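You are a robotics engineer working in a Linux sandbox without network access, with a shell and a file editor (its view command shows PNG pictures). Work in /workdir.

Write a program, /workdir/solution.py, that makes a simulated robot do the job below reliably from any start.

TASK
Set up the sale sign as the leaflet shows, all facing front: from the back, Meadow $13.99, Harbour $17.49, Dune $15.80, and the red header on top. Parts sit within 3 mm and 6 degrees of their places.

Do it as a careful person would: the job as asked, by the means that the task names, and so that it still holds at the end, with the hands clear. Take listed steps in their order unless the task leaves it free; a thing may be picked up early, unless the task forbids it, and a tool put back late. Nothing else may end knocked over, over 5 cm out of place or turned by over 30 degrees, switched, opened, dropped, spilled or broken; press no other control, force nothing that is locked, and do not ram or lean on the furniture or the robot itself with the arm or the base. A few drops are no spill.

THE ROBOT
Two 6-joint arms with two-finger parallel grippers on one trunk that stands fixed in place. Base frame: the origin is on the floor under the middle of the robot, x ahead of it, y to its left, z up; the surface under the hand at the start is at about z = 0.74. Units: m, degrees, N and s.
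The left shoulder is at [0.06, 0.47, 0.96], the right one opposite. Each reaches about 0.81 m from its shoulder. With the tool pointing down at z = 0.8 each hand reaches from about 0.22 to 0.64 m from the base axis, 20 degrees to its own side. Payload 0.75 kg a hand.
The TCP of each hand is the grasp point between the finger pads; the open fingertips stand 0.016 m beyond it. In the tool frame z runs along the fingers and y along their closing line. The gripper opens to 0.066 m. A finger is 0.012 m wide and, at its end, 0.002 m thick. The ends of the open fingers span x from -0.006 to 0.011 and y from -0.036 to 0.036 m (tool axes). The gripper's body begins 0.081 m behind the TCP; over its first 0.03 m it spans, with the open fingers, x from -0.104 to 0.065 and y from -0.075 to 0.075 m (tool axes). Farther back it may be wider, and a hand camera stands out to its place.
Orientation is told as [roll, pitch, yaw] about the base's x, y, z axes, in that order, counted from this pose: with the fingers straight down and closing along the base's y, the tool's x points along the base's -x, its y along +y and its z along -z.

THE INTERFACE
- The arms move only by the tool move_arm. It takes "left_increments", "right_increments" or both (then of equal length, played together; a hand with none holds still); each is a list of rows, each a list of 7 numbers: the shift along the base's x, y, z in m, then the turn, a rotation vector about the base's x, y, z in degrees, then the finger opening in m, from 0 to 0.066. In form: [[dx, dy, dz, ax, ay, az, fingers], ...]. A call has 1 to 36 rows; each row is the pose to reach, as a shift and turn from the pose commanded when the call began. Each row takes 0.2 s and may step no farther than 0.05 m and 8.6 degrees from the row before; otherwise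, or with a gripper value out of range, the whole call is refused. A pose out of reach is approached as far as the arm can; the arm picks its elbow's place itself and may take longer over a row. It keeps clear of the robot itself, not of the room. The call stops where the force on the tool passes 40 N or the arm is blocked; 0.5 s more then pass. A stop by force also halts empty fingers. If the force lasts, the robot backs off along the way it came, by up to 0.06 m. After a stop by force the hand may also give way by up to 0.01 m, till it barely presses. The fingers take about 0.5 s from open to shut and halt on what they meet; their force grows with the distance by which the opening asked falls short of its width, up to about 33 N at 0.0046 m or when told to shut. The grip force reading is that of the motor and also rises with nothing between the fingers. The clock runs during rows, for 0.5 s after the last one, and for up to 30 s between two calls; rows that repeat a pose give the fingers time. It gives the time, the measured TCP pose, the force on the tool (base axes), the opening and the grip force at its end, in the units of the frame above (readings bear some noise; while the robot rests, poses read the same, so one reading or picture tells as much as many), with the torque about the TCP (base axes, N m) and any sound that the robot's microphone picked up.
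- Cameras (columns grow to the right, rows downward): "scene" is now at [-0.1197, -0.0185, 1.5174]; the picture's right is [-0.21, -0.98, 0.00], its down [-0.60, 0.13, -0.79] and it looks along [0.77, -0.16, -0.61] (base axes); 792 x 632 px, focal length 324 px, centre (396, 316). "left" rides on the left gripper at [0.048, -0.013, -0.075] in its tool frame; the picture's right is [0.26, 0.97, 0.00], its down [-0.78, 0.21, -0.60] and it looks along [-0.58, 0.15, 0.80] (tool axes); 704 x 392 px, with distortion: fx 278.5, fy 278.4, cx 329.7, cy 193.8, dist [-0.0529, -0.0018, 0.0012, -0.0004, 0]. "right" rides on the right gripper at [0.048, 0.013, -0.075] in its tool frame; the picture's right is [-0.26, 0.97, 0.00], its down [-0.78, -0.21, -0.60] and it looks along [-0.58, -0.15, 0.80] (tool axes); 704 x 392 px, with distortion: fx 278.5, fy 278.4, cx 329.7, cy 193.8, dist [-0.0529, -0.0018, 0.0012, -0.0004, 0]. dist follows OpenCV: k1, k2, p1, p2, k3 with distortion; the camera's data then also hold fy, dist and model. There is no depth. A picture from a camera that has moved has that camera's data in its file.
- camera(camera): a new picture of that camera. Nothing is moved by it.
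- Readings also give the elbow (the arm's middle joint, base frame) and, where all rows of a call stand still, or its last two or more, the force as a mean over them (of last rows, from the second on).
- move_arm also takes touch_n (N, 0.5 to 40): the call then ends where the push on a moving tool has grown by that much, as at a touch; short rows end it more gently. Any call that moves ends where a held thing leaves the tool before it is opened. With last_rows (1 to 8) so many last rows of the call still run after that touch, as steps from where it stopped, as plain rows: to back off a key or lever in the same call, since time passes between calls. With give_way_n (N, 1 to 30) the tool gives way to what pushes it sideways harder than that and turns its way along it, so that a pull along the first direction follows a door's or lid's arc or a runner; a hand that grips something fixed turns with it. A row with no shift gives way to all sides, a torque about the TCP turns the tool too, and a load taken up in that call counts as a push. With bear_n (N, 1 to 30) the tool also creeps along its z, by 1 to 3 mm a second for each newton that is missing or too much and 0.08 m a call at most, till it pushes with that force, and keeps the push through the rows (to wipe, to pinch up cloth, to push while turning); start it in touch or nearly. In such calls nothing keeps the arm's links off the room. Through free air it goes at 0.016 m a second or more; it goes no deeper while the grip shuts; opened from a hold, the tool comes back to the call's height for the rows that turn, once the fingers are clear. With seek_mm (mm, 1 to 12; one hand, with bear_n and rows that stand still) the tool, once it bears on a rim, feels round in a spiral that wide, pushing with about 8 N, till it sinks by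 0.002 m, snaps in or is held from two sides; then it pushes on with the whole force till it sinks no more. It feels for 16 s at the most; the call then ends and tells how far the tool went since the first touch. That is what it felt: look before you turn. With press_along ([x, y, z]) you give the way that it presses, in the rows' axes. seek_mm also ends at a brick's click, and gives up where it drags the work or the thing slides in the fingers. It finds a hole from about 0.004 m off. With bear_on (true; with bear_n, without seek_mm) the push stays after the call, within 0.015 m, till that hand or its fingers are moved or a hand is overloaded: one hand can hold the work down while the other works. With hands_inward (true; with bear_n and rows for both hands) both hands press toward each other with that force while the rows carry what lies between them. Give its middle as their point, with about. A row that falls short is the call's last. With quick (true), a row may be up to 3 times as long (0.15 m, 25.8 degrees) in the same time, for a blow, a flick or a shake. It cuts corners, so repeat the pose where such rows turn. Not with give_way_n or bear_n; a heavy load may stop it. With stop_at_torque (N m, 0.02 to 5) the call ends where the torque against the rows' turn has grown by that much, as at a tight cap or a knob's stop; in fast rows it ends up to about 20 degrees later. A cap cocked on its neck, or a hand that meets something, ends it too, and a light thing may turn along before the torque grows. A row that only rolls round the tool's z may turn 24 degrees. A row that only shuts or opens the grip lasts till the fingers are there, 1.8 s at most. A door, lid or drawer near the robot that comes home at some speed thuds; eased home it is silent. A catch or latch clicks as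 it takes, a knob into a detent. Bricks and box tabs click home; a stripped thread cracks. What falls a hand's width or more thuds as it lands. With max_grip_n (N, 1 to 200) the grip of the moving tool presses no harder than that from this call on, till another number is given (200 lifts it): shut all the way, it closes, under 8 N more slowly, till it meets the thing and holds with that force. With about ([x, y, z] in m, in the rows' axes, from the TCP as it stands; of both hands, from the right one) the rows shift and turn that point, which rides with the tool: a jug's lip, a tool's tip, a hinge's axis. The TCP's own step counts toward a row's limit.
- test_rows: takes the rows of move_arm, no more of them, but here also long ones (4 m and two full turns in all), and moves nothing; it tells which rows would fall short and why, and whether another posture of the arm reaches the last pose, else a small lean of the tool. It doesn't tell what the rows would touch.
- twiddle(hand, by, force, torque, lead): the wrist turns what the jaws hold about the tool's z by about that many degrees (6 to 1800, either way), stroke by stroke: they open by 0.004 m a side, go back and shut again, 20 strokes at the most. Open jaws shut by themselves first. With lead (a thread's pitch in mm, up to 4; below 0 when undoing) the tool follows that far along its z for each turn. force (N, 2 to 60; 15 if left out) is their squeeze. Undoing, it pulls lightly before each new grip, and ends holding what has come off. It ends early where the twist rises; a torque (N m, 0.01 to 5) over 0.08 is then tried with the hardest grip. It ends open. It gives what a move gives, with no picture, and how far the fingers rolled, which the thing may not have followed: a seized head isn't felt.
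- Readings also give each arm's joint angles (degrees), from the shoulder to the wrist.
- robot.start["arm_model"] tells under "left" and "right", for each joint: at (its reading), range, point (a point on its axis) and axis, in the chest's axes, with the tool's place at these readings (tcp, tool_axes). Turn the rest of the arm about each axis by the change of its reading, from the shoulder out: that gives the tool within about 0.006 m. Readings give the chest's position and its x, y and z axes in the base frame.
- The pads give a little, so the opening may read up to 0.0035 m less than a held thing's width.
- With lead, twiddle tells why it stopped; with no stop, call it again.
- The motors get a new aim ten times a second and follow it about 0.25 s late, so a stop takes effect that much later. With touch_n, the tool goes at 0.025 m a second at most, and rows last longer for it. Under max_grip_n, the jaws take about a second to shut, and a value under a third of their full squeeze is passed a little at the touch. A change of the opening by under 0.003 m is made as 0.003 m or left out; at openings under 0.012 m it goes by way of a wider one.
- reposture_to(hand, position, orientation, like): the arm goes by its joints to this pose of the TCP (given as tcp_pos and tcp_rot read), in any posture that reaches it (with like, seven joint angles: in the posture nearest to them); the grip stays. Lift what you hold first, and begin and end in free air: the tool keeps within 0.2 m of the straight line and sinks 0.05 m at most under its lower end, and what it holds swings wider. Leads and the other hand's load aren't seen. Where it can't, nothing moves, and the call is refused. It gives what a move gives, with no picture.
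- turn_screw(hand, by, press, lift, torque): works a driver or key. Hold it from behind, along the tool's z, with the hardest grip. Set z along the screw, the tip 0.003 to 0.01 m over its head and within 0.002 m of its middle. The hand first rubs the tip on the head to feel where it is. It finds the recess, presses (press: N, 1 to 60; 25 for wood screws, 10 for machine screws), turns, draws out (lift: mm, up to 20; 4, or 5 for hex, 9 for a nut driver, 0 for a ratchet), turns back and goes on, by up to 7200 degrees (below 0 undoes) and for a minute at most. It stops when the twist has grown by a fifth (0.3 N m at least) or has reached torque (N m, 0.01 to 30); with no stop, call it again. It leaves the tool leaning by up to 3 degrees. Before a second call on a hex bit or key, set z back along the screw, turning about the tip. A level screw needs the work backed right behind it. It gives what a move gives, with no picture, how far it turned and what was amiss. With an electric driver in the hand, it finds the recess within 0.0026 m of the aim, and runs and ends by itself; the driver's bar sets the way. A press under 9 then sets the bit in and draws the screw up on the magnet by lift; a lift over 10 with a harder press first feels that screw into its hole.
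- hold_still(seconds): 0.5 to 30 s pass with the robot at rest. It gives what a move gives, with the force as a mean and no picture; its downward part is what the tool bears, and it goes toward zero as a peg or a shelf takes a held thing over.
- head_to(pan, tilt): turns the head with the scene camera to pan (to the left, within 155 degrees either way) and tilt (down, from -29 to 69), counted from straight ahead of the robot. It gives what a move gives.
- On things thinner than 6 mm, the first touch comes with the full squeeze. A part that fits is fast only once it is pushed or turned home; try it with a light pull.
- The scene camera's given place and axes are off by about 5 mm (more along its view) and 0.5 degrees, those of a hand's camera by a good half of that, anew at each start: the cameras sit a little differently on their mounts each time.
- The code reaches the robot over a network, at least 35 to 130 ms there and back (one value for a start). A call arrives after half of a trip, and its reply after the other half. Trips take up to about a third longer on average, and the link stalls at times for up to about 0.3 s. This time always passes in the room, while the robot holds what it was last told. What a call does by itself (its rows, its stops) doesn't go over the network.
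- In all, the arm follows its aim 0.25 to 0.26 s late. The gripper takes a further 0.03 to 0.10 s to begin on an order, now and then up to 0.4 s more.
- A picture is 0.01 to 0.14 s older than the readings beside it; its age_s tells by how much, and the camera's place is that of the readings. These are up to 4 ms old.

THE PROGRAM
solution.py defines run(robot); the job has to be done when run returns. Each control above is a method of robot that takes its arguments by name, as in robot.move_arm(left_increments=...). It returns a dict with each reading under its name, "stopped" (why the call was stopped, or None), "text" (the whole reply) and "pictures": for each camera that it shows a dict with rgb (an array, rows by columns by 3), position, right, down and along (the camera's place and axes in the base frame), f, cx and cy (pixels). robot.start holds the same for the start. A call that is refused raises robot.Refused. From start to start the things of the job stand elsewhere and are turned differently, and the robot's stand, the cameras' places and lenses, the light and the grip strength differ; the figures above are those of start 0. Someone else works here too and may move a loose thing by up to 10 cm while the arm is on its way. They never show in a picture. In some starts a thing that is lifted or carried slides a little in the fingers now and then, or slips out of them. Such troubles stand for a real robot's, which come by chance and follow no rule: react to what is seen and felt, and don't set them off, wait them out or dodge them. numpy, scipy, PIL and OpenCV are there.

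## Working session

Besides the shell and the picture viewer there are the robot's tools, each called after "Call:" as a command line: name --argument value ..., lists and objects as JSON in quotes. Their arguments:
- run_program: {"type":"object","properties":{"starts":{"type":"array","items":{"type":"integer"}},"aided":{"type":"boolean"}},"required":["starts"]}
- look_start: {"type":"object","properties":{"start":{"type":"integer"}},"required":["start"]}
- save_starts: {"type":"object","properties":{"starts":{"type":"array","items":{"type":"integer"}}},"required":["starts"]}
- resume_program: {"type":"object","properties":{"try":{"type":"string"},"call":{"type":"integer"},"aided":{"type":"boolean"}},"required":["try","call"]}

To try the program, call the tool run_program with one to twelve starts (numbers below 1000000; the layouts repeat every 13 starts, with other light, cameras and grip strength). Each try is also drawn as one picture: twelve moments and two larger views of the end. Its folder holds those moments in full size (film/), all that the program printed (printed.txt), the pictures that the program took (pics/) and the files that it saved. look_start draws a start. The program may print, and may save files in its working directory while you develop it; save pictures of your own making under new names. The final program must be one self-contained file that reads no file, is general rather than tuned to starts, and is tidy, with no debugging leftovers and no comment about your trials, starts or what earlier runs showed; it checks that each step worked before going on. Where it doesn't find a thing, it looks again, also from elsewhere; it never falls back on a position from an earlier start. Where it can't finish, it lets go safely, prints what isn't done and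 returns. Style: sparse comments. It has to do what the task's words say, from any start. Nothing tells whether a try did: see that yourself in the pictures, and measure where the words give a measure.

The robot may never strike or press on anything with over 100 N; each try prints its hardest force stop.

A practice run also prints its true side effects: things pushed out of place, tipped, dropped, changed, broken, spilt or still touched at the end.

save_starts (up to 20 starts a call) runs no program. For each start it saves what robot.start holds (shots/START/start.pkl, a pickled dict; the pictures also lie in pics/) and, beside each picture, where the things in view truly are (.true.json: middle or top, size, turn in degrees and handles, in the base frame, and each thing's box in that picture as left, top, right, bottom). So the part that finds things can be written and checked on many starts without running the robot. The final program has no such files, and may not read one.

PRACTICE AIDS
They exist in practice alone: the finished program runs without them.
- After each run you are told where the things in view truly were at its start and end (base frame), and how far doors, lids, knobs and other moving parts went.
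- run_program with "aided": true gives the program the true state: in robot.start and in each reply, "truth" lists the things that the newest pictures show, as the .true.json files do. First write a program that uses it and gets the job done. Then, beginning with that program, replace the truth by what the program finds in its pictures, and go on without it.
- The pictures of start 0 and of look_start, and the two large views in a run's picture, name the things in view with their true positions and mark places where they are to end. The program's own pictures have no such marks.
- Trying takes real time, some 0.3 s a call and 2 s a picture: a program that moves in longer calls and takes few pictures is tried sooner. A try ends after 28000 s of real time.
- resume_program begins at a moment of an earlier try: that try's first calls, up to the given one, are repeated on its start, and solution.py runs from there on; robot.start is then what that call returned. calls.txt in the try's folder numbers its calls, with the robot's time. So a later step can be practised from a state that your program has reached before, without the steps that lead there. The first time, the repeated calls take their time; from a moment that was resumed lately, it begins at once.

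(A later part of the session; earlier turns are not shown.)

```bash
cd /workdir; cat src/d_prints.py | cut -c1-200; cat src/e_parts.py src/f_arm.py
```

```text
# ---------------------------------------------------------------- the parts

# Ink of the prints from 0 to 9, row by row, in cells of 1 mm (digits), 2 (blocks), 2.5 (header) and 20 (leaflet).
PRINTS = {
    "0": "0001466641000 0017999997200 0069975799600 0299710179820 0499400049950 0699200029960 "
         "0799200018970 0799200028970 0899100018970 0799200028970 0799200029960 0699300039950 "
         "0399500069930 0189842499700 0049999999300 0004899973000 0000023200000",
    "1": "0000134430000 0002689950000 0048999950000 0288559950000 0262049950000 0000049950000 "
         "0000049950000 0000049950000 0000049950000 0000039950000 0000049950000 0000049950000 "
         "0000049950000 0122259962220 0399999999982 0388888888871 0011111111110",
    "2": "0002567652000 0048999998400 0289965799820 0599500169940 0355200049950 0000000059940 "
         "0000000289820 0000002799500 0000038996100 0000489951000 0004998400000 0049983000000 "
         "0289830000000 0699844444430 1899999999970 1788888899970 0011100111000",
    "3": "0002455542000 0048999997300 0389855699710 0698300179930 0343000059940 0000000069930 "
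         "0000022489510 0000278984100 0000289985200 0000123489720 0000000049950 0233000029970 "
         "2898100039970 0699622379950 0289998999710 0026889875100 0000122210000",
    "4": "0000000333200 0000004898400 0000028999400 0000069899400 0000497599400 0002893399400 "
         "0006950299400 0049710399400 0179300399400 0595000399400 3995222599621 4999888999985 "
         "3777777899874 0000000399500 0000000399400 0000000387300 0000000011000",
    "5": "0233444444300 0488777777500 0599755555300 0699300110000 0698200000000 0698212211000 "
         "0799567764200 0799877898510 0677533479830 0222100049960 0000000029971 0111000029970 "
         "1565100049960 1699532489930 0379877999500 0035788864000 0001223210000",
    "7": "0244333444430 0699999999970 0588877789970 0111111149940 0000000179710 0000000499300 "
         "0000002896000 0000006982000 0000039950000 0000079920000 0000399600000 0000699400000 "
         "0001899100000 0002998000000 0003997000000 0004886000000 0000110000000",
    "8": "0013555542000 0158988887300 0499743599720 0799300179930 0798200059940 0699300069930 "
         "0279732489500 0038988996100 0148977797300 0599511269830 1898100039960 2997000029981 "
         "2998100039980 0799511169950 0389977799720 0026888875200 0000122210000",
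    "9": "0002456531000 0048999986100 0389855799500 0699400279820 1898100049940 1897100039950 "
         "1898200049960 0699510279970 0389966799970 0048999759960 0002443129960 0000000039940 "
         "0245100069920 0499622599600 0179988997200 0026899862000 0000122100000",
    "meadow top": "00000000000000000000000000 00000000000000000000000000 00000000000000000000000000 "
                  "00022210000011110000000000 01899987641122111111000000 01999998888533222245100000 "
                  "00146888988544333476652000 00000001257765544788888700 00000000000135677888888600 "
                  "00000000000000001222110000 00000000000000000000000000 00000000000000000000000000",
    "meadow front": "00000000000000000000000000 00000000000000010000000000 07507300000000080010000000 "
                    "07717344616717490746618170 07554385515828082608554550 07172353344737381737181820 "
                    "00000002001011110120020100",
    "harbour top": "00000144463000000000000000 00000141058100000000000000 00000077468000000000000000 "
                   "00000048018000000000000000 00000049117200000000000000 00000569647300000000000000 "
                   "00000479755410022000000000 00000037755554677510000000 00000000266557777773000000 "
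                   "00000000004668877666100000 00000000000157886666400000 00000000000001356666300000",
    "harbour front": "00000000000000000000000000 00000000000110000000000000 07107000000541001000000000 "
                     "08438157175577346728071840 08548147280432680448081800 07007547370455463628391800 "
                     "01001021220012002201220100",
    "dune top": "00000022242000000000000000 00000131035000000000000000 00000045345000000000000000 "
                "00000035016100000000000000 00000136215200000000000000 00000566555300000000000000 "
                "00000597555410000000000000 00000038865553111100000000 00000000267553111132000000 "
                "00000000004755323454000000 00000000000057644555400000 00000000000000356666400000",
    "dune front": "00000000000000000000000000 00077761000000000000000000 00083058030040334400441000 "
                  "00082009282082673935638000 00082008282092650747858100 00082047183292650736512000 "
                  "00077762058582650632765000",
    "header": "00787723800083484007705820076067776047677200006778200385003800006999940 "
              "04900533900093597028906950387074000056005700038204400689003920007932320 "
              "03974203900093478057806770667076323056005700009642000938403920008945400 "
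              "00357843900083466473806573747077655068788200002679504938704920008989820 "
              "03300673920292463870806447637074000066048000023005808889924920008900000 "
              "04965850775870460850906409327078565066007600039658629300954977838978750 "
              "00354300044400030300403203003034444032002400002464005000340665744767640",
    "leaflet": "133313320000000000000 100033000331322300032 028630033101543004552 159940067633664006763 "
               "168821166633562016663 222223111332222311122 112111033421421104410 125541055632554105530 "
               "156631166643553015520 112311123432232111211 100167610011126664000 100188741110128885001 "
               "111288821111129885001 111256721121127775111",
}
DIGITS = [name for name in PRINTS if name.isdigit()]
BLOCKS = ["meadow", "harbour", "dune"]
PART_HEIGHT = 28 * MM
HOLDER_FLOOR = 6 * MM
BEVEL = 1.1 * MM
UNDERLINE = rectangle(-9.8 * MM, 0, 0, 0.75 * MM, 7.95 * MM)


def bitmap(name):
    return np.array([[int(c) / 9 for c in row] for row in PRINTS[name].split()], np.float32)


def top_print(digit, P):
    """The darkness of a cube's top at these points."""
    uv = np.stack([7 - P[..., 1] / MM, 10 - P[..., 0] / MM], -1)
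    line = np.clip((UNDERLINE[2, :2] - UNDERLINE.mean(0)[:2] - np.abs(P[..., :2] - UNDERLINE.mean(0)[:2])) / MM + 0.5, 0, 1)
    return sample(np.pad(bitmap(digit), 1), uv) + 0.8 * line.prod(-1)


class Part(Model):
    """A printed box, with the origin in its middle, x to its back and z to its top."""
    coarsest = 4

    def __init__(self, name):
        super().__init__()
        self.name = name
        self.half = np.array([13, 13, 14] if name in DIGITS else [13, 28, 14] if name in BLOCKS else [3, 100, 35]) * MM
        self.least_likeness, self.least_support = (0.6, 0.66) if name in DIGITS else (0.5, 0.66) if name in BLOCKS else (0.65, 0.6)
        axes, r = np.eye(3), self.half - BEVEL
        for k, a, b in itertools.product(range(3), (1, -1), (1, -1)):
            u, v = a * axes[k - 1], b * axes[k - 2]
            self.add_line((u + v - axes[k]) * r, (u + v + axes[k]) * r, (u, v), max(2 * MM, r[k] / 20))
        self.rim = len(self.edge)
        if name in DIGITS:
            self.print_digit()
        elif name in BLOCKS:
            top, front = bitmap(name + " top").ravel(), bitmap(name + " front").ravel()
            across = np.arange(25, -26, -2)
            self.add_shade("light", grid(np.arange(11, -12, -2), across, [14]) * MM, -top, UP)
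            self.add_shade("light", grid(np.arange(11, -2, -2), across, [-13])[:, ::-1] * MM, -front, FRONT)
        else:
            self.coarsest, self.least_facing = 8, 0.3
            P = grid(np.arange(21.25, -4, -2.5), np.arange(92.5, -93, -2.5), [-3])[:, ::-1] * MM
            self.add_shade("light", P, np.pad(bitmap(name), 2).ravel(), FRONT)

    def print_digit(self):
        def on_front(P):
            return np.c_[np.full(len(P), -self.half[0]), 0.94 * P[:, 1], 0.94 * P[:, 0] + 3.4 * MM]

        fine = cv2.resize(np.pad(bitmap(self.name), 2), None, fx=10, fy=10, interpolation=cv2.INTER_CUBIC)
        for contour in cv2.findContours((fine > 0.48).astype(np.uint8), cv2.RETR_LIST, cv2.CHAIN_APPROX_NONE)[0]:
            column, row = (contour[:, 0].T - 4.5) / 10
            P = np.c_[11 - row, 8 - column, np.full(len(row), 14)] * MM
            for a, b in zip(P[:-8:14], P[8::14]):
                self.add_line(a, b, (UP, UP), 1, 1)
                self.add_line(*on_front(np.array([a, b])), (FRONT, FRONT), 1, 1)
        self.add_outline(UNDERLINE + self.half[2] * UP, UP, 2.6 * MM, 1)
        P = grid(np.arange(-11.3, 12, 1.5), np.arange(-10.5, 11, 1.5), [14]) * MM
        self.add_shade("light", P, -top_print(self.name, P), UP)
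        P = P[P[:, 0] > -8.5 * MM]
        self.add_shade("light", on_front(P), -top_print(self.name, P), FRONT)

    def rounded_edges(self, eye):
        """The way from each rounded edge's axis to where it is seen, and how squarely its two faces meet the eye."""
        ray, sides = unit(eye - self.edge[:self.rim]), self.sides[:self.rim]
        facing = np.sort(np.einsum("nkj,nj->nk", sides, ray), 1)
        ridge, out = unit(sides.sum(1)), unit(np.cross(self.along[:self.rim], ray))
        return np.where(facing[:, :1] < 0, out * np.sign((out * ridge).sum(1))[:, None], ridge), facing

    def edges_from(self, eye):
        P, keep = super().edges_from(eye)
        out, facing = self.rounded_edges(eye)
        keep[:self.rim] = (facing[:, 0] * facing[:, 1] < 0) | (facing[:, 0] > 0.2)
        return np.r_[P[:self.rim] + BEVEL * out, P[self.rim:]], keep

    def shades_from(self, eye):
        groups = super().shades_from(eye)
        if self.name not in DIGITS:
            out, facing = self.rounded_edges(eye)
            outline = facing[:, 0] * facing[:, 1] < 0
            P, out = self.edge[:self.rim][outline], out[outline]
            out = out * np.clip(norm(eye - P, axis=1, keepdims=True) / 130, 0.6 * MM, 3 * MM)
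            inside = np.repeat([1., 1, 0, 0], len(P))
            groups.insert(0, (self.name, np.concatenate([P + BEVEL * unit(out) + d * out for d in (-2.6, -1, 1, 2.6)]), inside))
        return groups

    def corners(self):
        return grid(*np.c_[-self.half, self.half])


class Assembly(Stand):
    """The stand with the parts that sit in it, which are its clearest marks."""

    def __init__(self, seats):
        super().__init__()
        self.play = 0.03 * MM * len(seats)
        self.members = [(MODELS[seat.name], seat.pose[:3, 3]) for seat in seats]
        self.along = np.concatenate([self.along] + [model.along for model, _ in self.members])
        self.sign = np.concatenate([self.sign] + [model.sign for model, _ in self.members])

    def edges_from(self, eye):
        edges = [super().edges_from(eye)]
        for model, p in self.members:
            P, keep = model.edges_from(eye - p)
            edges.append((P + p, keep & (P[:, 2] > -4 * MM)))
        return map(np.concatenate, zip(*edges))


MODELS = {name: Part(name) for name in DIGITS + BLOCKS + ["header"]}
STAND = Stand()
DISC = np.array([p for p in grid(range(-12, 13), range(-12, 13)) if norm(p) < 12.4])
DIGIT_TURNS = np.arange(36) * 10 * DEG


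def standardised(rows):
    return unit(rows - rows.mean(-1, keepdims=True))


DIGIT_VIEWS = standardised(np.array([[top_print(digit, DISC @ rot(2, a)[:2, :2] * MM) for a in DIGIT_TURNS] for digit in DIGITS]))


def level_view(pic, height, step=MM, radius=0.33):
    """The picture as seen from above on the surface height(P): points, pixels, and where it is seen well."""
    ticks = np.arange(-radius, radius, step)
    eye = pic.cam[:3, 3]
    P = np.dstack([*np.meshgrid(eye[0] + ticks, eye[1] + ticks, indexing="ij"), np.zeros((len(ticks),) * 2)])
    P[..., 2] = height(P)
    local = apply(inv(pic.cam), P)
    uv = pic.project(local)
    distance = norm(local, axis=2)
    good = (sample(pic.free, uv) > 0.99) & (local[..., 2] > 0.45 * distance) & (distance < radius) & (eye[2] - P[..., 2] > 0.33 * distance)
    return P, uv, good


def digit_guesses(pic, ground):
    """Rough poses of the upright cubes in a picture, each with its likeliest digits."""
    P, uv, good = level_view(pic, lambda P: ground(P) + PART_HEIGHT)
    grey = sample(pic.grey, uv)
    white = cv2.morphologyEx(grey, cv2.MORPH_CLOSE, np.ones((7, 7)))
    dark = (1 - grey / (white + 1)) * good
    ink = cv2.GaussianBlur(dark * (white > 0.45 * np.percentile(pic.grey, 90)), (0, 0), 4.5)
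    peaks = (ink == cv2.dilate(ink, np.ones((13, 13)))) & (ink > 0.08) & (cv2.blur(1. * good, (25, 25)) > 0.85)
    peaks[:20] = peaks[-20:] = peaks[:, :20] = peaks[:, -20:] = False
    shifts, guesses = grid(range(-5, 6), range(-5, 6)).astype(int), []
    for peak in np.argwhere(peaks):
        at = (peak + shifts[:, None] + DISC).astype(int)
        scores = DIGIT_VIEWS @ standardised(dark[at[..., 0], at[..., 1]]).T
        best = np.unravel_index(scores.argmax(), scores.shape)
        if scores[best] > 0.6:
            order = np.argsort(-scores.max((1, 2)))[:3]
            guess = []
            for i in order[scores.max((1, 2))[order] > scores[best] - 0.1]:
                a, s = np.unravel_index(scores[i].argmax(), scores[i].shape)
                guess.append((DIGITS[i], pose(P[tuple(peak + shifts[s])] - PART_HEIGHT / 2 * UP, rot(2, DIGIT_TURNS[a]))))
            guesses.append(guess)
    return guesses


def colour_guesses(pic, name, ground):
    """Rough places of the patches that have a part's colour and about its size."""
    half = MODELS[name].half
    count, _, stats, centres = cv2.connectedComponentsWithStats((pic.feature(name, 1) * pic.free > 0.4).astype(np.uint8))
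    places = []
    for area, centre in sorted(zip(stats[1:, 4], map(tuple, centres[1:])), reverse=True)[:4]:
        p = pic.on_level([centre], TABLE_Z + half[2])[0]
        p = pic.on_level([centre], ground(p) + half[2] + (HOLDER_FLOOR if name == "header" else 0))[0]
        size = area * (norm(p - pic.cam[:3, 3]) / pic.f[0]) ** 2 / (4 * half[1] * half[2])
        if 0.15 < size < 3:
            places.append(p)
    return places


class Sighting:
    """A model fitted to a picture: its pose in the base frame, and how well it explains the picture."""

    def __init__(self, pic, model, fit, screens=()):
        self.model, self.fit, self.pose = model, fit, pic.cam @ fit.K
        groups = open_groups(model, inv(fit.K)[:3, 3], screens)
        self.likeness = likeness(pic, groups, fit.K, 0) if groups else 0
        self.score = self.likeness + 0.5 * fit.support
        margin = min(self.likeness - model.least_likeness, fit.support - model.least_support)
        self.good, self.clear = margin > 0, margin > 0.1


# ---------------------------------------------------------------- an arm

OPEN = 0.066
PAD = np.array([4.9, 0, 13]) * MM
LIMITS = np.array([[-85, -95, -69, -165, 12, -165], [85, 69, 70, 165, 120, 165]]) * DEG
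REACH = 0.602
MIDDLE_POSTURE = np.array([0, 0.6, -0.2, 0, 1, 0])


def box_points(low, high, step=16):
    axes = [np.linspace(a, b, int(np.ceil((b - a) / step)) + 1) for a, b in zip(low, high)]
    P = grid(*axes)
    return P[((P == low) | (P == high)).any(1)] * MM


# The hand without its fingers, in the tool frame: rail, camera, second camera, wrist.
BODY = np.concatenate([box_points((-30, -75, -115), (30, 75, -81)), box_points((38, -21, -90), (65, 21, -69)),
                       box_points((-112, -22, -150), (-30, 22, -94)), box_points((-35, -30, -230), (35, 30, -110), 24)])
FINGER = np.concatenate([BLADE[:4] + t * (BLADE[4:] - BLADE[:4]) for t in (0, 0.1, 0.2, 0.35, 0.5, 0.75)] + [ROOT])


def tool_pose(p, tilt=0, yaw=0):
    """The tool's pose with its pads at p, pointing down, then tilted away from the robot and turned."""
    return pose(p, rot(2, yaw) @ rot(1, -np.asarray(tilt)) @ DOWN) @ pose(-PAD)


def corrected(hand, q, errors):
    """The tool's true pose at these readings. errors: the joints' offsets and gains, and a shift of the tool."""
    return forward(hand, q + errors[..., :6] + errors[..., 6:12] * (q - MIDDLE_POSTURE)) @ pose(errors[..., 12:])


class Arm:
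    def __init__(self, robot, hand):
        self.robot, self.hand = robot, hand
        self.side = 1 if hand == "left" else -1
        self.errors = np.zeros(15)
        self.held = None
        self.note(robot.start)
        self.opening = OPEN
        self.aim = forward(hand, self.q - np.mean(dead_band(self.q), 0))
        self.nominal_mount = self.mount = inv(forward(hand, self.q)) @ Picture(robot.start["pictures"][hand]).told

    def note(self, reply):
        angles = Rotation.from_euler("xyz", reply[self.hand + "_tcp_rot"], degrees=True)
        self.q = joints(self.hand, pose(reply[self.hand + "_tcp_pos"], angles.as_matrix() @ DOWN))
        self.gap = reply[self.hand + "_finger_gap"]

    @property
    def pose(self):
        return corrected(self.hand, self.q, self.errors)

    def readings_for(self, T):
        q = joints(self.hand, T @ pose(-self.errors[12:]))
        q = (q - self.errors[:6] + self.errors[6:12] * MIDDLE_POSTURE) / (1 + self.errors[6:12])
        return q

    def send(self, aims, **options):
        """Play absolute aims as rows. False if the arm was stopped."""
        for i in range(0, len(aims), 36):
            part = np.array(aims[i:i + 36])
            turns = Rotation.from_matrix(part[:, :3, :3] @ self.aim[:3, :3].T).as_rotvec(degrees=True)
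            rows = np.c_[part[:, :3, 3] - self.aim[:3, 3], turns, np.full(len(part), self.opening)]
            reply = self.robot.move_arm(**{self.hand + "_increments": rows.tolist()}, **options)
            self.note(reply)
            self.aim = part[-1]
            if reply["stopped"]:
                print(f"The {self.hand} arm stopped: {reply['stopped']}")
                self.aim = forward(self.hand, self.q - np.mean(dead_band(self.q), 0))
                return False
        return True

    def follow(self, path):
        """Move through true poses, leading each joint by what its friction and load will hold it back."""
        q, aims = self.q, [self.aim]
        lag = q - joints(self.hand, self.aim)
        for i, goal in enumerate(self.readings_for(np.array(path))):
            goal = np.clip(goal, *(LIMITS + np.array([[-4, -4, -4, -4, -4, -4], [4, 0.8, 4, 4, 4, 4]]) * DEG))
            forwards, backwards = dead_band(goal)
            if i == 0 and len(path) < 3:
                forwards, backwards = np.minimum(forwards, lag), np.maximum(backwards, lag)
            change = (np.where(goal > q, forwards, backwards) - lag) * np.minimum(np.abs(goal - q) / (0.12 * DEG), 1)
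            if abs(change[1]) > 0.8 * DEG:
                aims += list(between(aims[-1], forward(self.hand, q - lag - 0.85 * change), 0.048, 8.4 * DEG))
            q, lag = goal, lag + change
            aims += list(between(aims[-1], forward(self.hand, q - lag), 0.048, 8.4 * DEG))
        return self.send(aims[1:] + aims[-1:])

    def line(self, *poses, step=0.012):
        return self.follow(np.concatenate([between(A, B, step, 4 * DEG) for A, B in zip((self.pose,) + poses, poses)]))

    def miss(self, T):
        return norm(apply(self.pose, PAD) - apply(T, PAD))

    def settle(self, T, tolerance=MM, tries=3):
        for _ in range(tries):
            if self.miss(T) < tolerance and angle_between(self.pose, T) < DEG:
                break
            self.line(T)
        return self.miss(T) < 3 * tolerance

    def relax(self):
        """Stop pressing on what the tool touches."""
        lag = np.clip(self.q - joints(self.hand, self.aim), *dead_band(self.q))
        self.send(list(between(self.aim, forward(self.hand, self.q - lag), 0.02)))

    def set_opening(self, opening, **options):
        self.opening = float(np.clip(opening, 0, OPEN))
        self.send([self.aim], **options)

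    def restate_aim(self):
        """Tell the robot an absolute aim where the arm is, so that errors of the increments don't add up."""
        aim = forward(self.hand, self.q - np.mean(dead_band(self.q), 0))
        angles = Rotation.from_matrix(aim[:3, :3] @ DOWN).as_euler("xyz", degrees=True)
        try:
            self.note(self.robot.reposture_to(hand=self.hand, position=aim[:3, 3].tolist(), orientation=angles.tolist()))
            self.aim = aim
        except self.robot.Refused:
            pass

    def picture(self):
        pic = Picture(self.robot.camera(camera=self.hand)["pictures"][self.hand])
        pic.cam = self.pose @ self.mount
        for hull in fingers(BLADE, self.gap) + fingers(ROOT, self.gap):
            pic.hide(apply(inv(self.mount), hull))
        return pic

    def find_mount(self):
        """Fit the camera's place on the hand to the outline of the open fingers."""
        pic = Picture(self.robot.camera(camera=self.hand)["pictures"][self.hand])
        K = inv(self.nominal_mount)
        fit = track(pic, Fingertips(self.gap), K, moved_cov(spread(2, 0.1), K), reaches=(12, 8, 5, 3, 2, 2))
        if fit.support > 0.6:
            self.mount = inv(fit.K)
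        return fit.support > 0.6
```

```bash
cd /workdir; cat src/g_world.py
```

```text
# ---------------------------------------------------------------- what is where

STEP_BOXES = [(pose(((x0 + x1) / 2, 0, z / 2)), np.array([(x1 - x0) / 2, HALF_WIDTH, z / 2]))
              for x0, x1, z in zip(STEP_X, STEP_X[1:], STEP_Z)]
LEAFLET_LEAN = turn(1, 29 * DEG)
LEAFLET_BOX = pose((0.003, 0, 0.15)), np.array([0.005, 0.218, 0.155])
HOLDER_BOX = pose((0, 0, -0.031)), np.array([0.022, 0.06, 0.01])
CELLS = grid(np.arange(0.25, 0.85, 0.02), np.arange(-0.75, 0.76, 0.02), [TABLE_Z + PART_HEIGHT])
ERROR_SPREAD = np.r_[np.full(6, 3 * DEG), np.full(6, 0.4 * DEG), np.full(3, 3 * MM)]


def best_pose(pic, groups, poses, blur):
    scores = np.concatenate([likeness(pic, groups, inv(pic.cam) @ part, blur) for part in np.array_split(poses, 20)])
    return poses[scores.argmax()], scores.max()


def whitener(cov):
    return np.linalg.cholesky(inv(cov)).T


class Thing:
    """A part or the stand, placed by where it was in a hand's frame at certain joint readings."""

    def __init__(self, model, arm, in_tool):
        self.model, self.name = model, getattr(model, "name", "stand")
        self.seat, self.handled = None, False
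        self.place(arm, in_tool)

    def place(self, arm, in_tool):
        self.arm, self.q, self.in_tool = arm, arm.q, in_tool
        self.doubt, self.sighted, self.or_at = spread(4, 3), False, None
        self.refresh()

    def refresh(self):
        self.pose = corrected(self.arm.hand, self.q, self.arm.errors) @ self.in_tool


class Calibration:
    """The errors of both arms' readings, from views of the stand and of parts that stand on the table."""

    def __init__(self, arms, stand):
        self.arms = arms
        self.marks = [[] for _ in arms]
        self.guess = np.r_[np.zeros(30), stand[:2, 3], yaw_of(stand)]
        self.spread = np.r_[ERROR_SPREAD, ERROR_SPREAD, 15 * MM, 15 * MM, 3 * DEG]
        self.x = self.guess.copy()

    def add(self, arm, fit, height=None):
        in_tool = arm.mount @ fit.K
        cov = inv(fit.info + np.eye(6)) + moved_cov(spread(1, 0.3), in_tool) + spread(0.3, 0.1 if height is None else 0.5)
        weight = np.zeros((6, 6))
        told = slice(0, 6) if height is None else slice(2, 5)
        weight[told, told] = whitener(cov[told, told])
        self.marks[self.arms.index(arm)].append((arm.q, in_tool, weight, height or 0))

    def residuals(self, x):
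        stand = pose(np.c_[x[:, 30:32], np.full(len(x), TABLE_Z)], rot(2, x[:, 32]))[:, None]
        out = []
        for i, (arm, marks) in enumerate(zip(self.arms, self.marks)):
            if marks:
                q, in_tool, weight, height = map(np.array, zip(*marks))
                M = corrected(arm.hand, q, x[:, None, 15 * i:15 * i + 15]) @ in_tool
                D = inv(stand) @ M
                r = np.stack([D[..., 0, 3], D[..., 1, 3], D[..., 2, 3] - height, D[..., 2, 1], -D[..., 2, 0], D[..., 1, 0]], -1)
                out.append(np.einsum("nij,mnj->mni", weight, r))
        return np.concatenate(out, 1)

    def solve(self):
        for scale in (30, 3, 3) if sum(map(len, self.marks)) < 40 else (3,):
            r = self.residuals(np.r_[[self.x], self.x + 1e-6 * np.eye(33)])
            w = np.repeat(1 / (1 + (norm(r[0], axis=1) / scale) ** 2), 6)
            J, r = (r[1:] - r[0]).reshape(33, -1) / 1e-6, r[0].ravel()
            self.x -= np.linalg.solve((J * w) @ J.T + np.diag(self.spread ** -2), J @ (w * r) + (self.x - self.guess) / self.spread ** 2)
        for i, arm in enumerate(self.arms):
            arm.errors = self.x[15 * i:15 * i + 15]


class World:
    def __init__(self, arms):
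        self.arms = arms
        self.things = []
        self.fixtures = []
        self.stand = self.stand_view = self.holder = self.calibration = None
        self.seen = np.zeros(len(CELLS), bool)

    def find_stand(self, pic):
        """The stand and the leaflet, roughly, in a picture of the head's camera."""
        groups = [(feature, P[::3], values[::3]) for feature, P, values in STAND.shades_from(None)]
        places = grid(np.arange(0.25, 0.72, 0.012), np.arange(-0.45, 0.45, 0.012), [TABLE_Z])
        rough, _ = best_pose(pic, groups, np.concatenate([pose(places, rot(2, a * DEG)) for a in range(-24, 25, 12)]), 2)
        fit = locate(pic, STAND, inv(pic.cam) @ rough, spread(np.array([8, 8, 1]), np.array([0.2, 0.2, 4])))
        if Sighting(pic, STAND, fit).likeness < 0.5:
            return False
        found = pic.cam @ fit.K
        self.stand = pose((*found[:2, 3], TABLE_Z), rot(2, yaw_of(found)))
        self.calibration = Calibration(self.arms, self.stand)
        printed = [("light", grid(np.arange(0.28, 0.01, -0.02), np.arange(0.2, -0.21, -0.02), [0])[:, ::-1], -bitmap("leaflet").ravel())]
        places = grid(np.arange(0.23, 0.36, 0.006), np.arange(-0.25, 0.25, 0.006), [0])
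        poses = np.concatenate([self.stand @ pose(places, rot(2, a * DEG)) @ LEAFLET_LEAN for a in (-4, 0, 4)])
        leaflet, score = best_pose(pic, printed, poses, 1)
        if score < 0.4:
            leaflet = self.stand @ pose((0.27, 0, 0)) @ LEAFLET_LEAN
        self.fixtures = [(inv(self.stand) @ leaflet @ LEAFLET_BOX[0], LEAFLET_BOX[1])] + STEP_BOXES
        return True

    def find_header(self, pic):
        """The upright header, roughly, in a picture of the head's camera."""
        model, found = MODELS["header"], []
        for p in colour_guesses(pic, "header", self.ground):
            places = p + grid(np.arange(-30, 31, 6), np.arange(-30, 31, 6), [0]) * MM
            poses = np.concatenate([pose(places, rot(2, a * DEG)) for a in range(-78, 79, 6)])
            rough, _ = best_pose(pic, model.shades_from(pic.cam[:3, 3] - p), poses, 1)
            cov = spread(np.array([4, 4, 0.5]), np.array([0.3, 0.3, 3]))
            found.append(Sighting(pic, model, track(pic, model, inv(pic.cam) @ rough, cov, (), (2, 2, 2))))
        best = max(found, key=lambda s: s.score, default=None)
        if best and best.likeness > 0.4:
            arm = self.arms[1]
            self.things = [thing for thing in self.things if thing.model is not model] + [Thing(model, arm, inv(arm.pose) @ best.pose)]
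            self.things[-1].doubt = spread(np.array([12, 12, 4]), np.array([1.5, 1.5, 3]))
            self.holder = self.holder or Thing(model, arm, inv(arm.pose) @ best.pose)
            return True
        return False

    def boxes(self, without=None, fixtures=True):
        boxes = [(thing.pose, thing.model.half) for thing in self.things if thing is not without]
        if self.holder is not None and not (without and without.name == "header"):
            boxes.append((self.holder.pose @ HOLDER_BOX[0], HOLDER_BOX[1]))
        return boxes + [(self.stand @ M, half) for M, half in self.fixtures if fixtures]

    def screens(self, pic, M, size, without=None, fixtures=True):
        """The boxes that may hide something of that size at M, in its frame."""
        eye, near = pic.cam[:3, 3], []
        for box, half in self.boxes(without, fixtures):
            t = np.clip((box[:3, 3] - eye) @ (M[:3, 3] - eye) / norm(M[:3, 3] - eye) ** 2, 0, 1)
            if norm(eye + t * (M[:3, 3] - eye) - box[:3, 3]) < size + norm(half) and not (
                    fixtures and norm(box[:3, 3] - M[:3, 3]) < 18 * MM and half.max() < 0.03):
                near.append((inv(M) @ box, half))
        return near

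    def ground(self, P):
        local = apply(inv(self.stand), P)
        step = stand_height(local, False)
        return TABLE_Z + np.where(step > 0, step - POCKET_DEPTH / 2, 0)

    def sight(self, pic, model, M, cov, without=None, coarse=False):
        screens = self.screens(pic, M, norm(model.half), without)
        K = inv(pic.cam) @ M
        fit = locate(pic, model, K, cov, screens, 1) if coarse else track(pic, model, K, cov, screens, (3, 2, 2, 2))
        return Sighting(pic, model, fit, screens)

    def resight(self, pic, thing, M, cov):
        """A known part where it is expected: first by its edges alone, then by a wider search."""
        best = self.sight(pic, thing.model, M, cov, thing)
        for _ in range(2):
            if not best.clear:
                best = max(best, self.sight(pic, thing.model, M, cov, thing, True), key=lambda s: s.score)
        return best

    def see_stand(self, arm, pic):
        K = inv(pic.cam) @ self.stand
        points = apply(K, STAND.edge)
        if ((sample(pic.free, pic.project(points)) > 0.9) & (norm(points, axis=1) < 0.3) & (points[:, 2] > 0.02)).sum() < 200:
            return None
        model = Assembly([thing.seat for thing in self.things if thing.seat])
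        screens = [(inv(self.stand) @ thing.pose, thing.model.half - 1.2 * MM * bool(thing.seat)) for thing in self.things
                   if norm(thing.pose[:3, 3] - self.stand[:3, 3]) < 0.35]
        lever = inv(arm.pose) @ self.stand
        known = bool(self.calibration.marks[self.arms.index(arm)])
        fit = track(pic, model, K, moved_cov(spread(3, 1), lever), screens, (6, 4, 3, 2, 2))
        for shift, angle in ((3, 1), (4, 1.5), (10, 3)) if known else ((10, 3),) * 5:
            if fit.support < 0.8:
                fit = max(fit, locate(pic, model, K, moved_cov(spread(shift, angle), lever), screens, 1), key=lambda f: f.support)
        return fit if fit.support > 0.66 and fit.count > 130 else None

    def see_held(self, arm, pic):
        """Measure how the held part sits in the fingers."""
        thing = arm.held
        for slip in (1, 3):
            cov = moved_cov(spread(np.array([3 * slip, 1, 3 * slip]), np.array([1.5, 4 * slip, 1.5])), pose(-PAD) @ thing.in_tool)
            sighting = self.resight(pic, thing, arm.pose @ thing.in_tool, cov)
            if sighting.good:
                break
        if sighting.good:
            thing.place(arm, arm.mount @ sighting.fit.K)
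        pic.hide(apply(inv(arm.mount) @ thing.in_tool, thing.model.corners()), 3)
        return sighting

    def discover(self, pic):
        found = []
        for guess in digit_guesses(pic, self.ground):
            found.append(max((self.sight(pic, MODELS[name], M, spread(5, 3)) for name, M in guess), key=lambda s: s.score))
        for name in BLOCKS:
            cov = spread(np.array([8, 8, 3]), np.array([2, 2, 18]))
            known = [thing for thing in self.things if thing.name == name]
            if any(thing.seat or thing is arm.held for thing in known for arm in self.arms):
                continue
            for p in colour_guesses(pic, name, self.ground):
                if norm(p - pic.cam[:3, 3]) > 0.34 or any(norm(thing.pose[:3, 3] - p) < thing.model.half[1] for thing in known):
                    continue
                best = None
                for yaw in (-25, 25, 0, -65, 65, 180, 130, -130):
                    sighting = self.sight(pic, MODELS[name], pose(p, rot(2, yaw * DEG)), cov, coarse=True)
                    best = sighting if best is None or sighting.score > best.score else best
                    if best.clear:
                        break
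                if best.clear and best.fit.count > 55:
                    found.append(best)
        return [s for s in found if s.good and abs(s.pose[2, 3] - PART_HEIGHT / 2 - self.ground(s.pose[:3, 3])) < 14 * MM]

    def share_in_view(self, pic, thing):
        points = apply(inv(pic.cam) @ thing.pose, thing.model.edge[:thing.model.rim])
        top = thing.model.edge[:thing.model.rim]
        hidden = unseen(thing.model, top, apply(inv(thing.pose), pic.cam[:3, 3]), self.screens(pic, thing.pose, norm(thing.model.half), thing))
        return np.mean((sample(pic.free, pic.project(points)) > 0.9) & (points[:, 2] > 0.02) & ~hidden)

    def look(self, arm, around=True):
        """Take a picture with the hand's camera and learn what it shows."""
        pic = arm.picture()
        pic.held = self.see_held(arm, pic) if arm.held else None
        pic.stand = self.see_stand(arm, pic)
        if pic.stand:
            self.calibration.add(arm, pic.stand)
            self.stand_view = Thing(STAND, arm, arm.mount @ pic.stand.K)
            self.recalibrate(arm, pic)
        pic.things = self.see_things(arm, pic) if around else []
        return pic

    def see_things(self, arm, pic):
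        sightings, confirmed = self.discover(pic), []
        for thing in list(self.things):
            distance = norm(thing.pose[:3, 3] - pic.cam[:3, 3])
            here = [s for s in sightings if norm(s.pose[:3, 3] - thing.pose[:3, 3]) < 18 * MM]
            sightings = [s for s in sightings if s not in here]
            share = self.share_in_view(pic, thing) if distance < (0.4 if thing.name == "header" else 0.26) else 0
            if share > (0.2 if thing.name == "header" else 0.4) and not any(s.clear for s in here):
                here += [self.resight(pic, thing, M, thing.doubt) for M in (thing.pose, thing.or_at) if M is not None]
            best = max(here, key=lambda s: s.score, default=None)
            if best and best.good and (best.model is thing.model or best.clear and not thing.seat):
                confirmed.append((thing, best))
            elif share > 0.85 and not thing.seat and best.score < 0.7:
                self.things.remove(thing)
        for sighting in sorted(sightings, key=lambda s: -s.score):
            if all(norm(sighting.pose[:3, 3] - s.pose[:3, 3]) > 18 * MM for _, s in confirmed):
                name = sighting.model.name
                self.things = [thing for thing in self.things if name in DIGITS or thing.name != name]
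                self.things.append(Thing(sighting.model, arm, np.eye(4)))
                confirmed.append((self.things[-1], sighting))
        for thing, sighting in confirmed:
            thing.model, thing.name = sighting.model, sighting.model.name
            thing.place(arm, arm.mount @ sighting.fit.K)
            thing.sighted = True
            on_table = self.ground(thing.pose[:3, 3]) == TABLE_Z and tilt_of(thing.pose) < 6 * DEG
            if thing.name == "header":
                self.holder = self.holder if thing.handled else Thing(thing.model, arm, thing.in_tool)
                thing.doubt = spread(np.array([3, 3, 2]), np.array([0.8, 0.8, 1.2]))
            elif on_table and sighting.clear and norm(sighting.fit.K[:3, 3]) < 0.26:
                self.calibration.add(arm, sighting.fit, PART_HEIGHT / 2)
        self.recalibrate(arm, pic)
        self.seen |= in_view(pic, pic.cam, CELLS)
        return [thing for thing, _ in confirmed]

    def misfit(self, thing, seat):
        """How far a part is from its seat; 1 is the most that the noise of its last sighting explains."""
        place = self.stand @ seat.pose
        shift, ray = thing.pose[:3, 3] - place[:3, 3], unit(thing.pose[:3, :3] @ apply(inv(thing.in_tool), thing.arm.mount[:3, 3]))
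        return max(norm(np.cross(shift, ray)) / (2.2 * MM), abs(shift @ ray) / (4 * MM), angle_between(place, thing.pose) / (4.5 * DEG))

    def recalibrate(self, arm, pic):
        if any(self.calibration.marks):
            self.calibration.solve()
        pic.cam = arm.pose @ arm.mount
        for thing in filter(None, self.things + [self.stand_view, self.holder]):
            thing.refresh()
        if self.stand_view:
            self.stand = self.stand_view.pose
        for thing in self.things:
            if thing.seat and not (pic.stand and thing.arm is arm and thing.q is arm.q):
                thing.pose = self.stand @ thing.seat.pose


def in_view(pic, cams, points):
    """Whether a cube's top at these points would be seen whole and sharp from these camera poses."""
    local = apply(inv(cams), points)
    distance = norm(local, axis=-1)
    return ((sample(pic.inner(), pic.project(local)) > 0.9) & (distance < 0.29) & (local[..., 2] > 0.55 * distance)
            & (cams[..., 2, 3, None] - points[:, 2] > 0.5 * distance))
```

```bash
cd /workdir; cat src/h_plan.py
```

```text
# ---------------------------------------------------------------- planning

ROWS = [(2, "meadow", "1399"), (1, "harbour", "1749"), (0, "dune", "1580")]
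RELAY_COST = 1.2
UNSEEN_PARTS = pose((0.5, 0, TABLE_Z)), np.array([1, 1, 0.026])
FACES = Rotation.create_group("O").as_matrix()
SPOTS = grid(np.arange(0.27, 0.56, 0.035), np.arange(-0.42, 0.5, 0.035), [TABLE_Z])


class Seat:
    """A part's place on the stand. A lean is a pair of angles: to the front, and to the side of the arm."""

    def __init__(self, name, row=3, column=None):
        self.name, self.row, self.half = name, row, MODELS[name].half
        if name == "header":
            self.label, self.depth, x, y = "the header", SLOT_DEPTH, SLOT_X, 0
            self.entering, self.leans = np.array([8, 2.2]) * DEG, grid(range(8, 21), [0]) * DEG
            self.lean_costs = (self.leans[:, 0] - 10 * DEG) / (3 * DEG)
        else:
            self.label = f"{name} in the {('front', 'middle', 'back')[row]} row"
            self.depth, x, y = POCKET_DEPTH, STEP_X[row] + POCKET_X, POCKET_Y[column]
            self.entering = np.array([12, 12 if name in DIGITS else 5]) * DEG
            self.leans = np.array([[0, 0], [0, 4], [3, 7], [4, 11], [5, 15], [6, 18]]) * DEG
            self.lean_costs = self.leans.sum(1) / (11 * DEG if name in DIGITS else 7 * DEG)
        self.pose = pose((x, y, STEP_Z[row] - self.depth + self.half[2]))

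    def corner(self, side):
        return self.half * [-1, side, -1]

    def entry(self, side, lean, back, across, height):
        """The leaning part with its lowest corner so far from its place, and so far above the rim."""
        corner = self.corner(side)
        R = rot(0, -side * lean[1]) @ rot(1, -lean[0])
        return self.pose @ pose(corner + [back, -side * across, height + self.depth], R) @ pose(-corner)


def room(points, boxes):
    """The least distance of each set of points from the table and the boxes, at most 3 cm."""
    sets = points.reshape(-1, *points.shape[-2:])
    least = np.minimum(sets[..., 2].min(1) - TABLE_Z, 0.03)
    index = np.repeat(np.arange(len(sets)), sets.shape[1])
    P = sets.reshape(-1, 3)
    low = P[:, 2] < TABLE_Z + 0.14
    groups = (P, index), (P[low], index[low])
    for M, half in boxes:
        extent = np.abs(M[:3, :3]) @ half + 0.03
        Q, which = groups[int(M[2, 3] + extent[2] < TABLE_Z + 0.14)]
        near = (np.abs(Q[:, 0] - M[0, 3]) < extent[0]) & (np.abs(Q[:, 1] - M[1, 3]) < extent[1])
        np.minimum.at(least, which[near], (np.abs((Q[near] - M[:3, 3]) @ M[:3, :3]) - half).max(1))
    return least.reshape(points.shape[:-2])


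def strain(arm, T):
    """How ill a tool pose suits an arm; infinite where it can't take it."""
    q, reach = arm.readings_for(T), wrist_reach(arm.hand, T)
    cost = (0.4 * (np.maximum(reach - 0.55, 0) / 0.05) ** 2 + (np.maximum(q[..., 1] - 61 * DEG, 0) / (8 * DEG)) ** 2
            + 0.06 * (q[..., 3] ** 2 + q[..., 5] ** 2) + 2 * np.maximum(30 * DEG - q[..., 4], 0))
    able = (((q > LIMITS[0]) & (q < LIMITS[1])).all(-1) & (reach < REACH) & (wrist_radius(arm.hand, T) > 0.23)
            & (arm.side * T[..., 1, 3] > -0.24))
    return np.where(able, cost, np.inf)


def crowding(T, opening, boxes, finger_room=1.5 * MM):
    """A cost for how near the hand comes to other things at the poses T[..., k]; infinite where it would touch."""
    tips = room(apply(T, np.concatenate(fingers(FINGER, opening))), boxes).min(-1) - finger_room
    body = room(apply(T, BODY), boxes).min(-1) - 5 * MM
    cost = np.maximum(1 - tips / (4 * MM), 0) ** 2 + np.maximum(1 - body / (14 * MM), 0) ** 2
    return np.where((tips > 0) & (body > 0), cost, np.inf)


def resting(M):
    """The turn from a part's frame to the one of its 24 frames that is most nearly upright."""
    return pose(R=FACES[np.argmax((M[:3, :3] @ FACES)[:, 2, 2] + 1e-6 * np.trace(FACES, axis1=1, axis2=2))])


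def levelled(M):
    """A measured pose without its tilt, if that is small enough to be noise."""
    face = resting(M)
    return pose(M[:3, 3], rot(2, yaw_of(M @ face))) @ inv(face) if tilt_of(M @ face) < 3.5 * DEG else M


def hovering(T, share=1.0):
    return shifted(T @ pose((0, 0, -0.045 * share)), 0.02 * share * UP)


def opening_for(width):
    return np.minimum(width + 14 * MM, OPEN)


def squared(in_tool):
    """How a part sits in the hand once the closing fingers have aligned it."""
    axes = np.r_[in_tool[:3, :3].T, -in_tool[:3, :3].T]
    R = Rotation.align_vectors([LEFT], [axes[axes[:, 1].argmax()]])[0].as_matrix()
    M = pose(PAD, R) @ pose(-PAD) @ in_tool
    return shifted(M, -M[1, 3] * LEFT)


class Grips:
    """Ways to hold a part that lies on a given face: the tool in its frame when taking it, and once it is squared."""

    def __init__(self, half, face=np.eye(4), askew=False):
        rows, thin = [], half.min() < 0.01
        skews = np.array([0] if not askew else np.r_[-36:0:4, 4:37:4] if thin else [-20, -10, 10, 20]) * DEG
        for quarter in range(4):
            frame = face @ turn(2, quarter * np.pi / 2)
            hx, hy, hz = np.abs(frame[:3, :3].T @ half)
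            alongs = [0, -4] if hx < 0.02 else [0, -18, 18] if hx < 0.03 else [0, -45, 45, -86, 86]
            tilt, depth, along, skew = grid(np.arange(-60, 61, 6) * DEG, np.array([16] if thin else [7, 10, 13]) * MM,
                                            np.array(alongs) * MM, skews).T
            pads = np.c_[along - 3 * MM * np.sin(tilt), 0 * along, hz - depth]
            held = frame @ tool_pose(pads, tilt)
            taken = held @ pose(PAD, rot(0, skew)) @ pose(-PAD) if thin else frame @ tool_pose(pads, tilt, skew)
            width = 2 * hy * np.cos(skew) + (0.01 + 0.04 * np.abs(np.sin(skew)) if thin else 0.01 * np.abs(np.sin(skew)))
            cost = 0.6 * tilt ** 2 + 0.3 * np.maximum(-tilt, 0) + 40 * (depth.max() - depth) + (2 if thin else 15) * np.abs(along)
            free = (np.abs(apply(held, BODY)) - half).max(2).min(1) > 6 * MM
            if thin:
                free &= (along <= 0) & (tilt < 31 * DEG)
            rows.append([column[free & (hy < 0.03)] for column in (taken, held, width, cost, 5 * np.abs(skew))])
        self.taken, self.held, self.widths, self.costs, self.skew_costs = map(np.concatenate, zip(*rows))


def stage_costs(arm, T, openings, boxes, alive=True, finger_room=1.5 * MM):
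    """Strain and crowding for each grip's poses T[grip, k]."""
    costs = np.where(alive, strain(arm, T).max(1), np.inf)
    for opening in np.unique(openings):
        chosen = np.isfinite(costs) & (openings == opening)
        if chosen.any():
            costs[chosen] += crowding(T[chosen], opening, boxes, finger_room)
    return costs


class Planner:
    def __init__(self, world):
        self.world = world

    def table_costs(self, arm, thing, T, widths):
        """The cost of taking the part with the tool at each pose."""
        stages = np.stack([T, hovering(T, 0.3), hovering(T, 0.6), hovering(T), shifted(T, 0.04 * UP)], 1)
        return stage_costs(arm, stages, opening_for(widths), self.world.boxes(thing))

    def seat_costs(self, arm, thing, seat, grips):
        """The cost of seating the part with each grip, and the lean with which it is then let go."""
        boxes = [(M, half - 3 * MM * (half.max() < 0.03)) for M, half in self.world.boxes(thing)]
        openings = 2 * (np.abs(grips[:, :3, 1]) @ seat.half).round(3) + 3 * MM
        least, leans = np.full(len(grips), np.inf), np.zeros((len(grips), 2))
        for lean, cost in zip(seat.leans, seat.lean_costs):
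            entering = np.maximum(lean, seat.entering)
            stages = np.array([seat.entry(arm.side, entering, 4 * MM, 4 * MM, 0.022), seat.entry(arm.side, entering, 3 * MM, 3 * MM, -3 * MM),
                               seat.entry(arm.side, lean, 0, 0, -min(seat.depth, 4 * MM if seat.name == "header" else 1))])
            cost = cost + stage_costs(arm, self.world.stand @ stages @ grips[:, None], openings, boxes, least > cost + 0.3, 0.5 * MM)
            leans[cost < least] = lean
            least = np.minimum(least, cost)
        return least, leans

    def places(self, thing, seat):
        """Free poses on the table for the part, each with the cost of getting it from there to its seat."""
        half, boxes = thing.model.half, self.world.boxes(thing)
        poses = np.concatenate([pose(SPOTS + half[2] * UP, rot(2, yaw * DEG)) for yaw in range(-180, 180, 20)])
        outline = apply(poses, box_points(-half * [1, 1, 0] / MM, half * [1, 1, 0] / MM, 30) + (0.025 - half[2]) * UP)
        poses = poses[(room(outline, boxes) > 0.024) & (outline[..., 0] > 0.25).all(1) & (np.abs(outline[..., 1]) < 0.46).all(1)]
        grips, onward = Grips(half), np.full(len(poses), np.inf)
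        for arm in self.world.arms:
            costs = self.seat_costs(arm, thing, seat, grips.held)[0] + 2 * grips.costs
            for i in np.argsort(costs)[:8]:
                if np.isfinite(costs[i]):
                    T = poses @ grips.held[i]
                    total = costs[i] + strain(arm, np.stack([T, hovering(T)], 1)).max(1)
                    better = total < np.minimum(onward, total.min() + 0.8)
                    if better.any():
                        total[better] += crowding(T[better, None], opening_for(grips.widths[i]), boxes)
                        onward = np.where(better, np.minimum(onward, total), onward)
        return poses[np.isfinite(onward)], onward[np.isfinite(onward)]

    def best_place(self, arm, thing, grip, width, places):
        poses, onward = places
        T = poses @ grip
        costs = onward + strain(arm, np.stack([T, hovering(T)], 1)).max(1) + 0.3 * norm(poses[:, :3, 3] - thing.pose[:3, 3], axis=1)
        order = np.argsort(costs)[:25]
        order = order[np.isfinite(costs[order])]
        if not len(order):
            return np.inf, None
        costs = costs[order] + crowding(np.stack([T[order], hovering(T[order], 0.4)], 1), opening_for(width), self.world.boxes(thing))
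        return costs.min(), poses[order[costs.argmin()]]

    def choose(self, thing, seat, places):
        """The best way to take a part: its cost, the arm, the grip, its width, and whether it goes straight to the seat."""
        M, plans = levelled(thing.pose), [(np.inf, None, None, None, False)]
        for askew in (False, True):
            grips = Grips(thing.model.half, resting(M), askew)
            for arm in self.world.arms:
                taking = grips.costs + grips.skew_costs + self.table_costs(arm, thing, M @ grips.taken, grips.widths)
                able = np.flatnonzero(np.isfinite(taking))
                if len(able):
                    costs = (taking + grips.costs)[able] + self.seat_costs(arm, thing, seat, grips.held[able])[0]
                    i = able[costs.argmin()]
                    plans.append((costs.min(), arm, grips.taken[i], grips.widths[i], True))
                for i in able[np.argsort(taking[able])[:10]]:
                    cost = taking[i] + RELAY_COST + self.best_place(arm, thing, grips.held[i], grips.widths[i], places)[0]
                    plans.append((cost, arm, grips.taken[i], grips.widths[i], False))
            best = min(plans, key=lambda plan: plan[0])
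            if best[0] < places[1].min(initial=np.inf) + 3:
                break
        return best

    def route(self, arm, goal):
        """Tool poses from where the arm is to the goal, by way of points high enough to clear everything."""
        points = np.concatenate([BODY, *fingers(FINGER, max(arm.gap, arm.opening))])
        if arm.held:
            half = arm.held.model.half / MM
            points = np.r_[points, apply(arm.held.in_tool, box_points(-half, half, 13))]
        boxes, ends = self.world.boxes(arm.held) + [UNSEEN_PARTS], np.array([arm.pose, goal])
        inwards = unit((SHOULDER[arm.hand] - ends[:, :3, 3]) * [1, 1, 0])
        at_ends = np.minimum(room(apply(ends, points), boxes) - 2 * MM, 18 * MM)
        best, least = None, np.inf
        for floor, back in grid((0, 0.1, 0.125, 0.155, 0.19, 0.24), (0, 0.04, 0.1)):
            vias = shifted(ends, back * inwards + np.maximum(TABLE_Z + floor - ends[:, 2, 3], 0)[:, None] * UP)
            vias = shifted(vias, inwards * np.maximum(wrist_reach(arm.hand, vias) - REACH, 0)[:, None])
            vias = shifted(vias, -inwards * np.maximum(0.235 - wrist_radius(arm.hand, vias), 0)[:, None])
            path = joint_path(arm.hand, np.array([ends[0], *vias, ends[1]]))
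            away = norm(path[:, None, :3, 3] - ends[:, :3, 3], axis=2)
            wanted = np.minimum((at_ends + 0.3 * away).min(1), 18 * MM)
            cost = 100 * np.maximum(wanted - room(apply(path, points), boxes), 0).max() + 0.1 * (floor + back)
            if cost < least:
                best, least = path, cost
            if cost <= 0.1 * (floor + back):
                break
        return best

    def view_of(self, pics, thing):
        """The arm and the tool pose from which a part is seen best from the front."""
        best, p = (np.inf, None, None), thing.pose[:3, 3]
        outline = apply(thing.pose, thing.model.corners() * np.array([1, 0.7, 0.4])[:, None, None]).reshape(-1, 3)
        for arm in self.world.arms:
            back, height, tilt, yaw = grid(np.arange(0, 0.21, 0.025), [0.06, 0.09, 0.12], np.arange(6, 55, 12) * DEG, np.arange(-30, 31, 15) * DEG).T
            yaw = yaw + np.arctan2(*(p - SHOULDER[arm.hand])[1::-1]) / 2
            T = tool_pose(p - back[:, None] * rot(2, yaw)[..., 0] + height[:, None] * UP, tilt, yaw)
            local = apply(inv(T @ arm.mount), outline)
            share = sample(pics[arm].inner(), pics[arm].project(local)).mean(1)
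            costs = strain(arm, T) + 6 * norm(local.mean(1), axis=1) + 5 * (1 - share) + 1 - np.cos(yaw)
            for i in np.argsort(costs)[:20]:
                cost = costs[i] + crowding(T[i, None], OPEN, self.world.boxes(), 0.02)
                best = min(best, (cost, arm, T[i]), key=lambda view: view[0])
        return best[1:]

    def next_view(self, pics, interest):
        """The arm and the tool pose from which most of the cells of interest can be seen."""
        best = (0, None, None)
        for arm in self.world.arms:
            pads = grid(np.arange(0.28, 0.68, 0.055), np.arange(-0.62, 0.65, 0.06), [TABLE_Z + RNG.uniform(0.12, 0.15)])
            azimuth = np.arctan2(pads[:, 1] - SHOULDER[arm.hand][1], pads[:, 0] - SHOULDER[arm.hand][0])
            T = np.concatenate([tool_pose(pads, tilt * DEG, azimuth * share) for tilt in (0, 18) for share in (0.2, 0.8)])
            T = T[strain(arm, T) < 0.6]
            gains = in_view(pics[arm], T @ arm.mount, CELLS) @ interest / (1 + norm(T[:, :3, 3] - arm.pose[:3, 3], axis=1))
            for i in np.argsort(-gains)[:40]:
                if gains[i] > best[0] and crowding(T[i, None], OPEN, self.world.boxes(), 0.02) < 0.01:
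                    best = (gains[i], arm, T[i])
        return best[1:]


def joint_path(hand, poses):
    """Tool poses along straight lines in joint space, slow at the ends of each."""
    path, q = [], joints(hand, poses)
    for a, b in zip(q, q[1:]):
        probe = forward(hand, np.linspace(a, b, 9))
        steps = max(norm(np.diff(probe[:, :3, 3], axis=0), axis=1).max() / 0.04, angle_between(probe[:-1], probe[1:]).max() / (7 * DEG))
        if steps > 0.005:
            t = np.linspace(0, 1, int(np.ceil(8 * steps * 1.25)) + 2)[1:, None]
            path.append(forward(hand, a + (b - a) * (t - 0.04 * np.sin(2 * np.pi * t))))
    return np.concatenate(path + [poses[-1:]])
```

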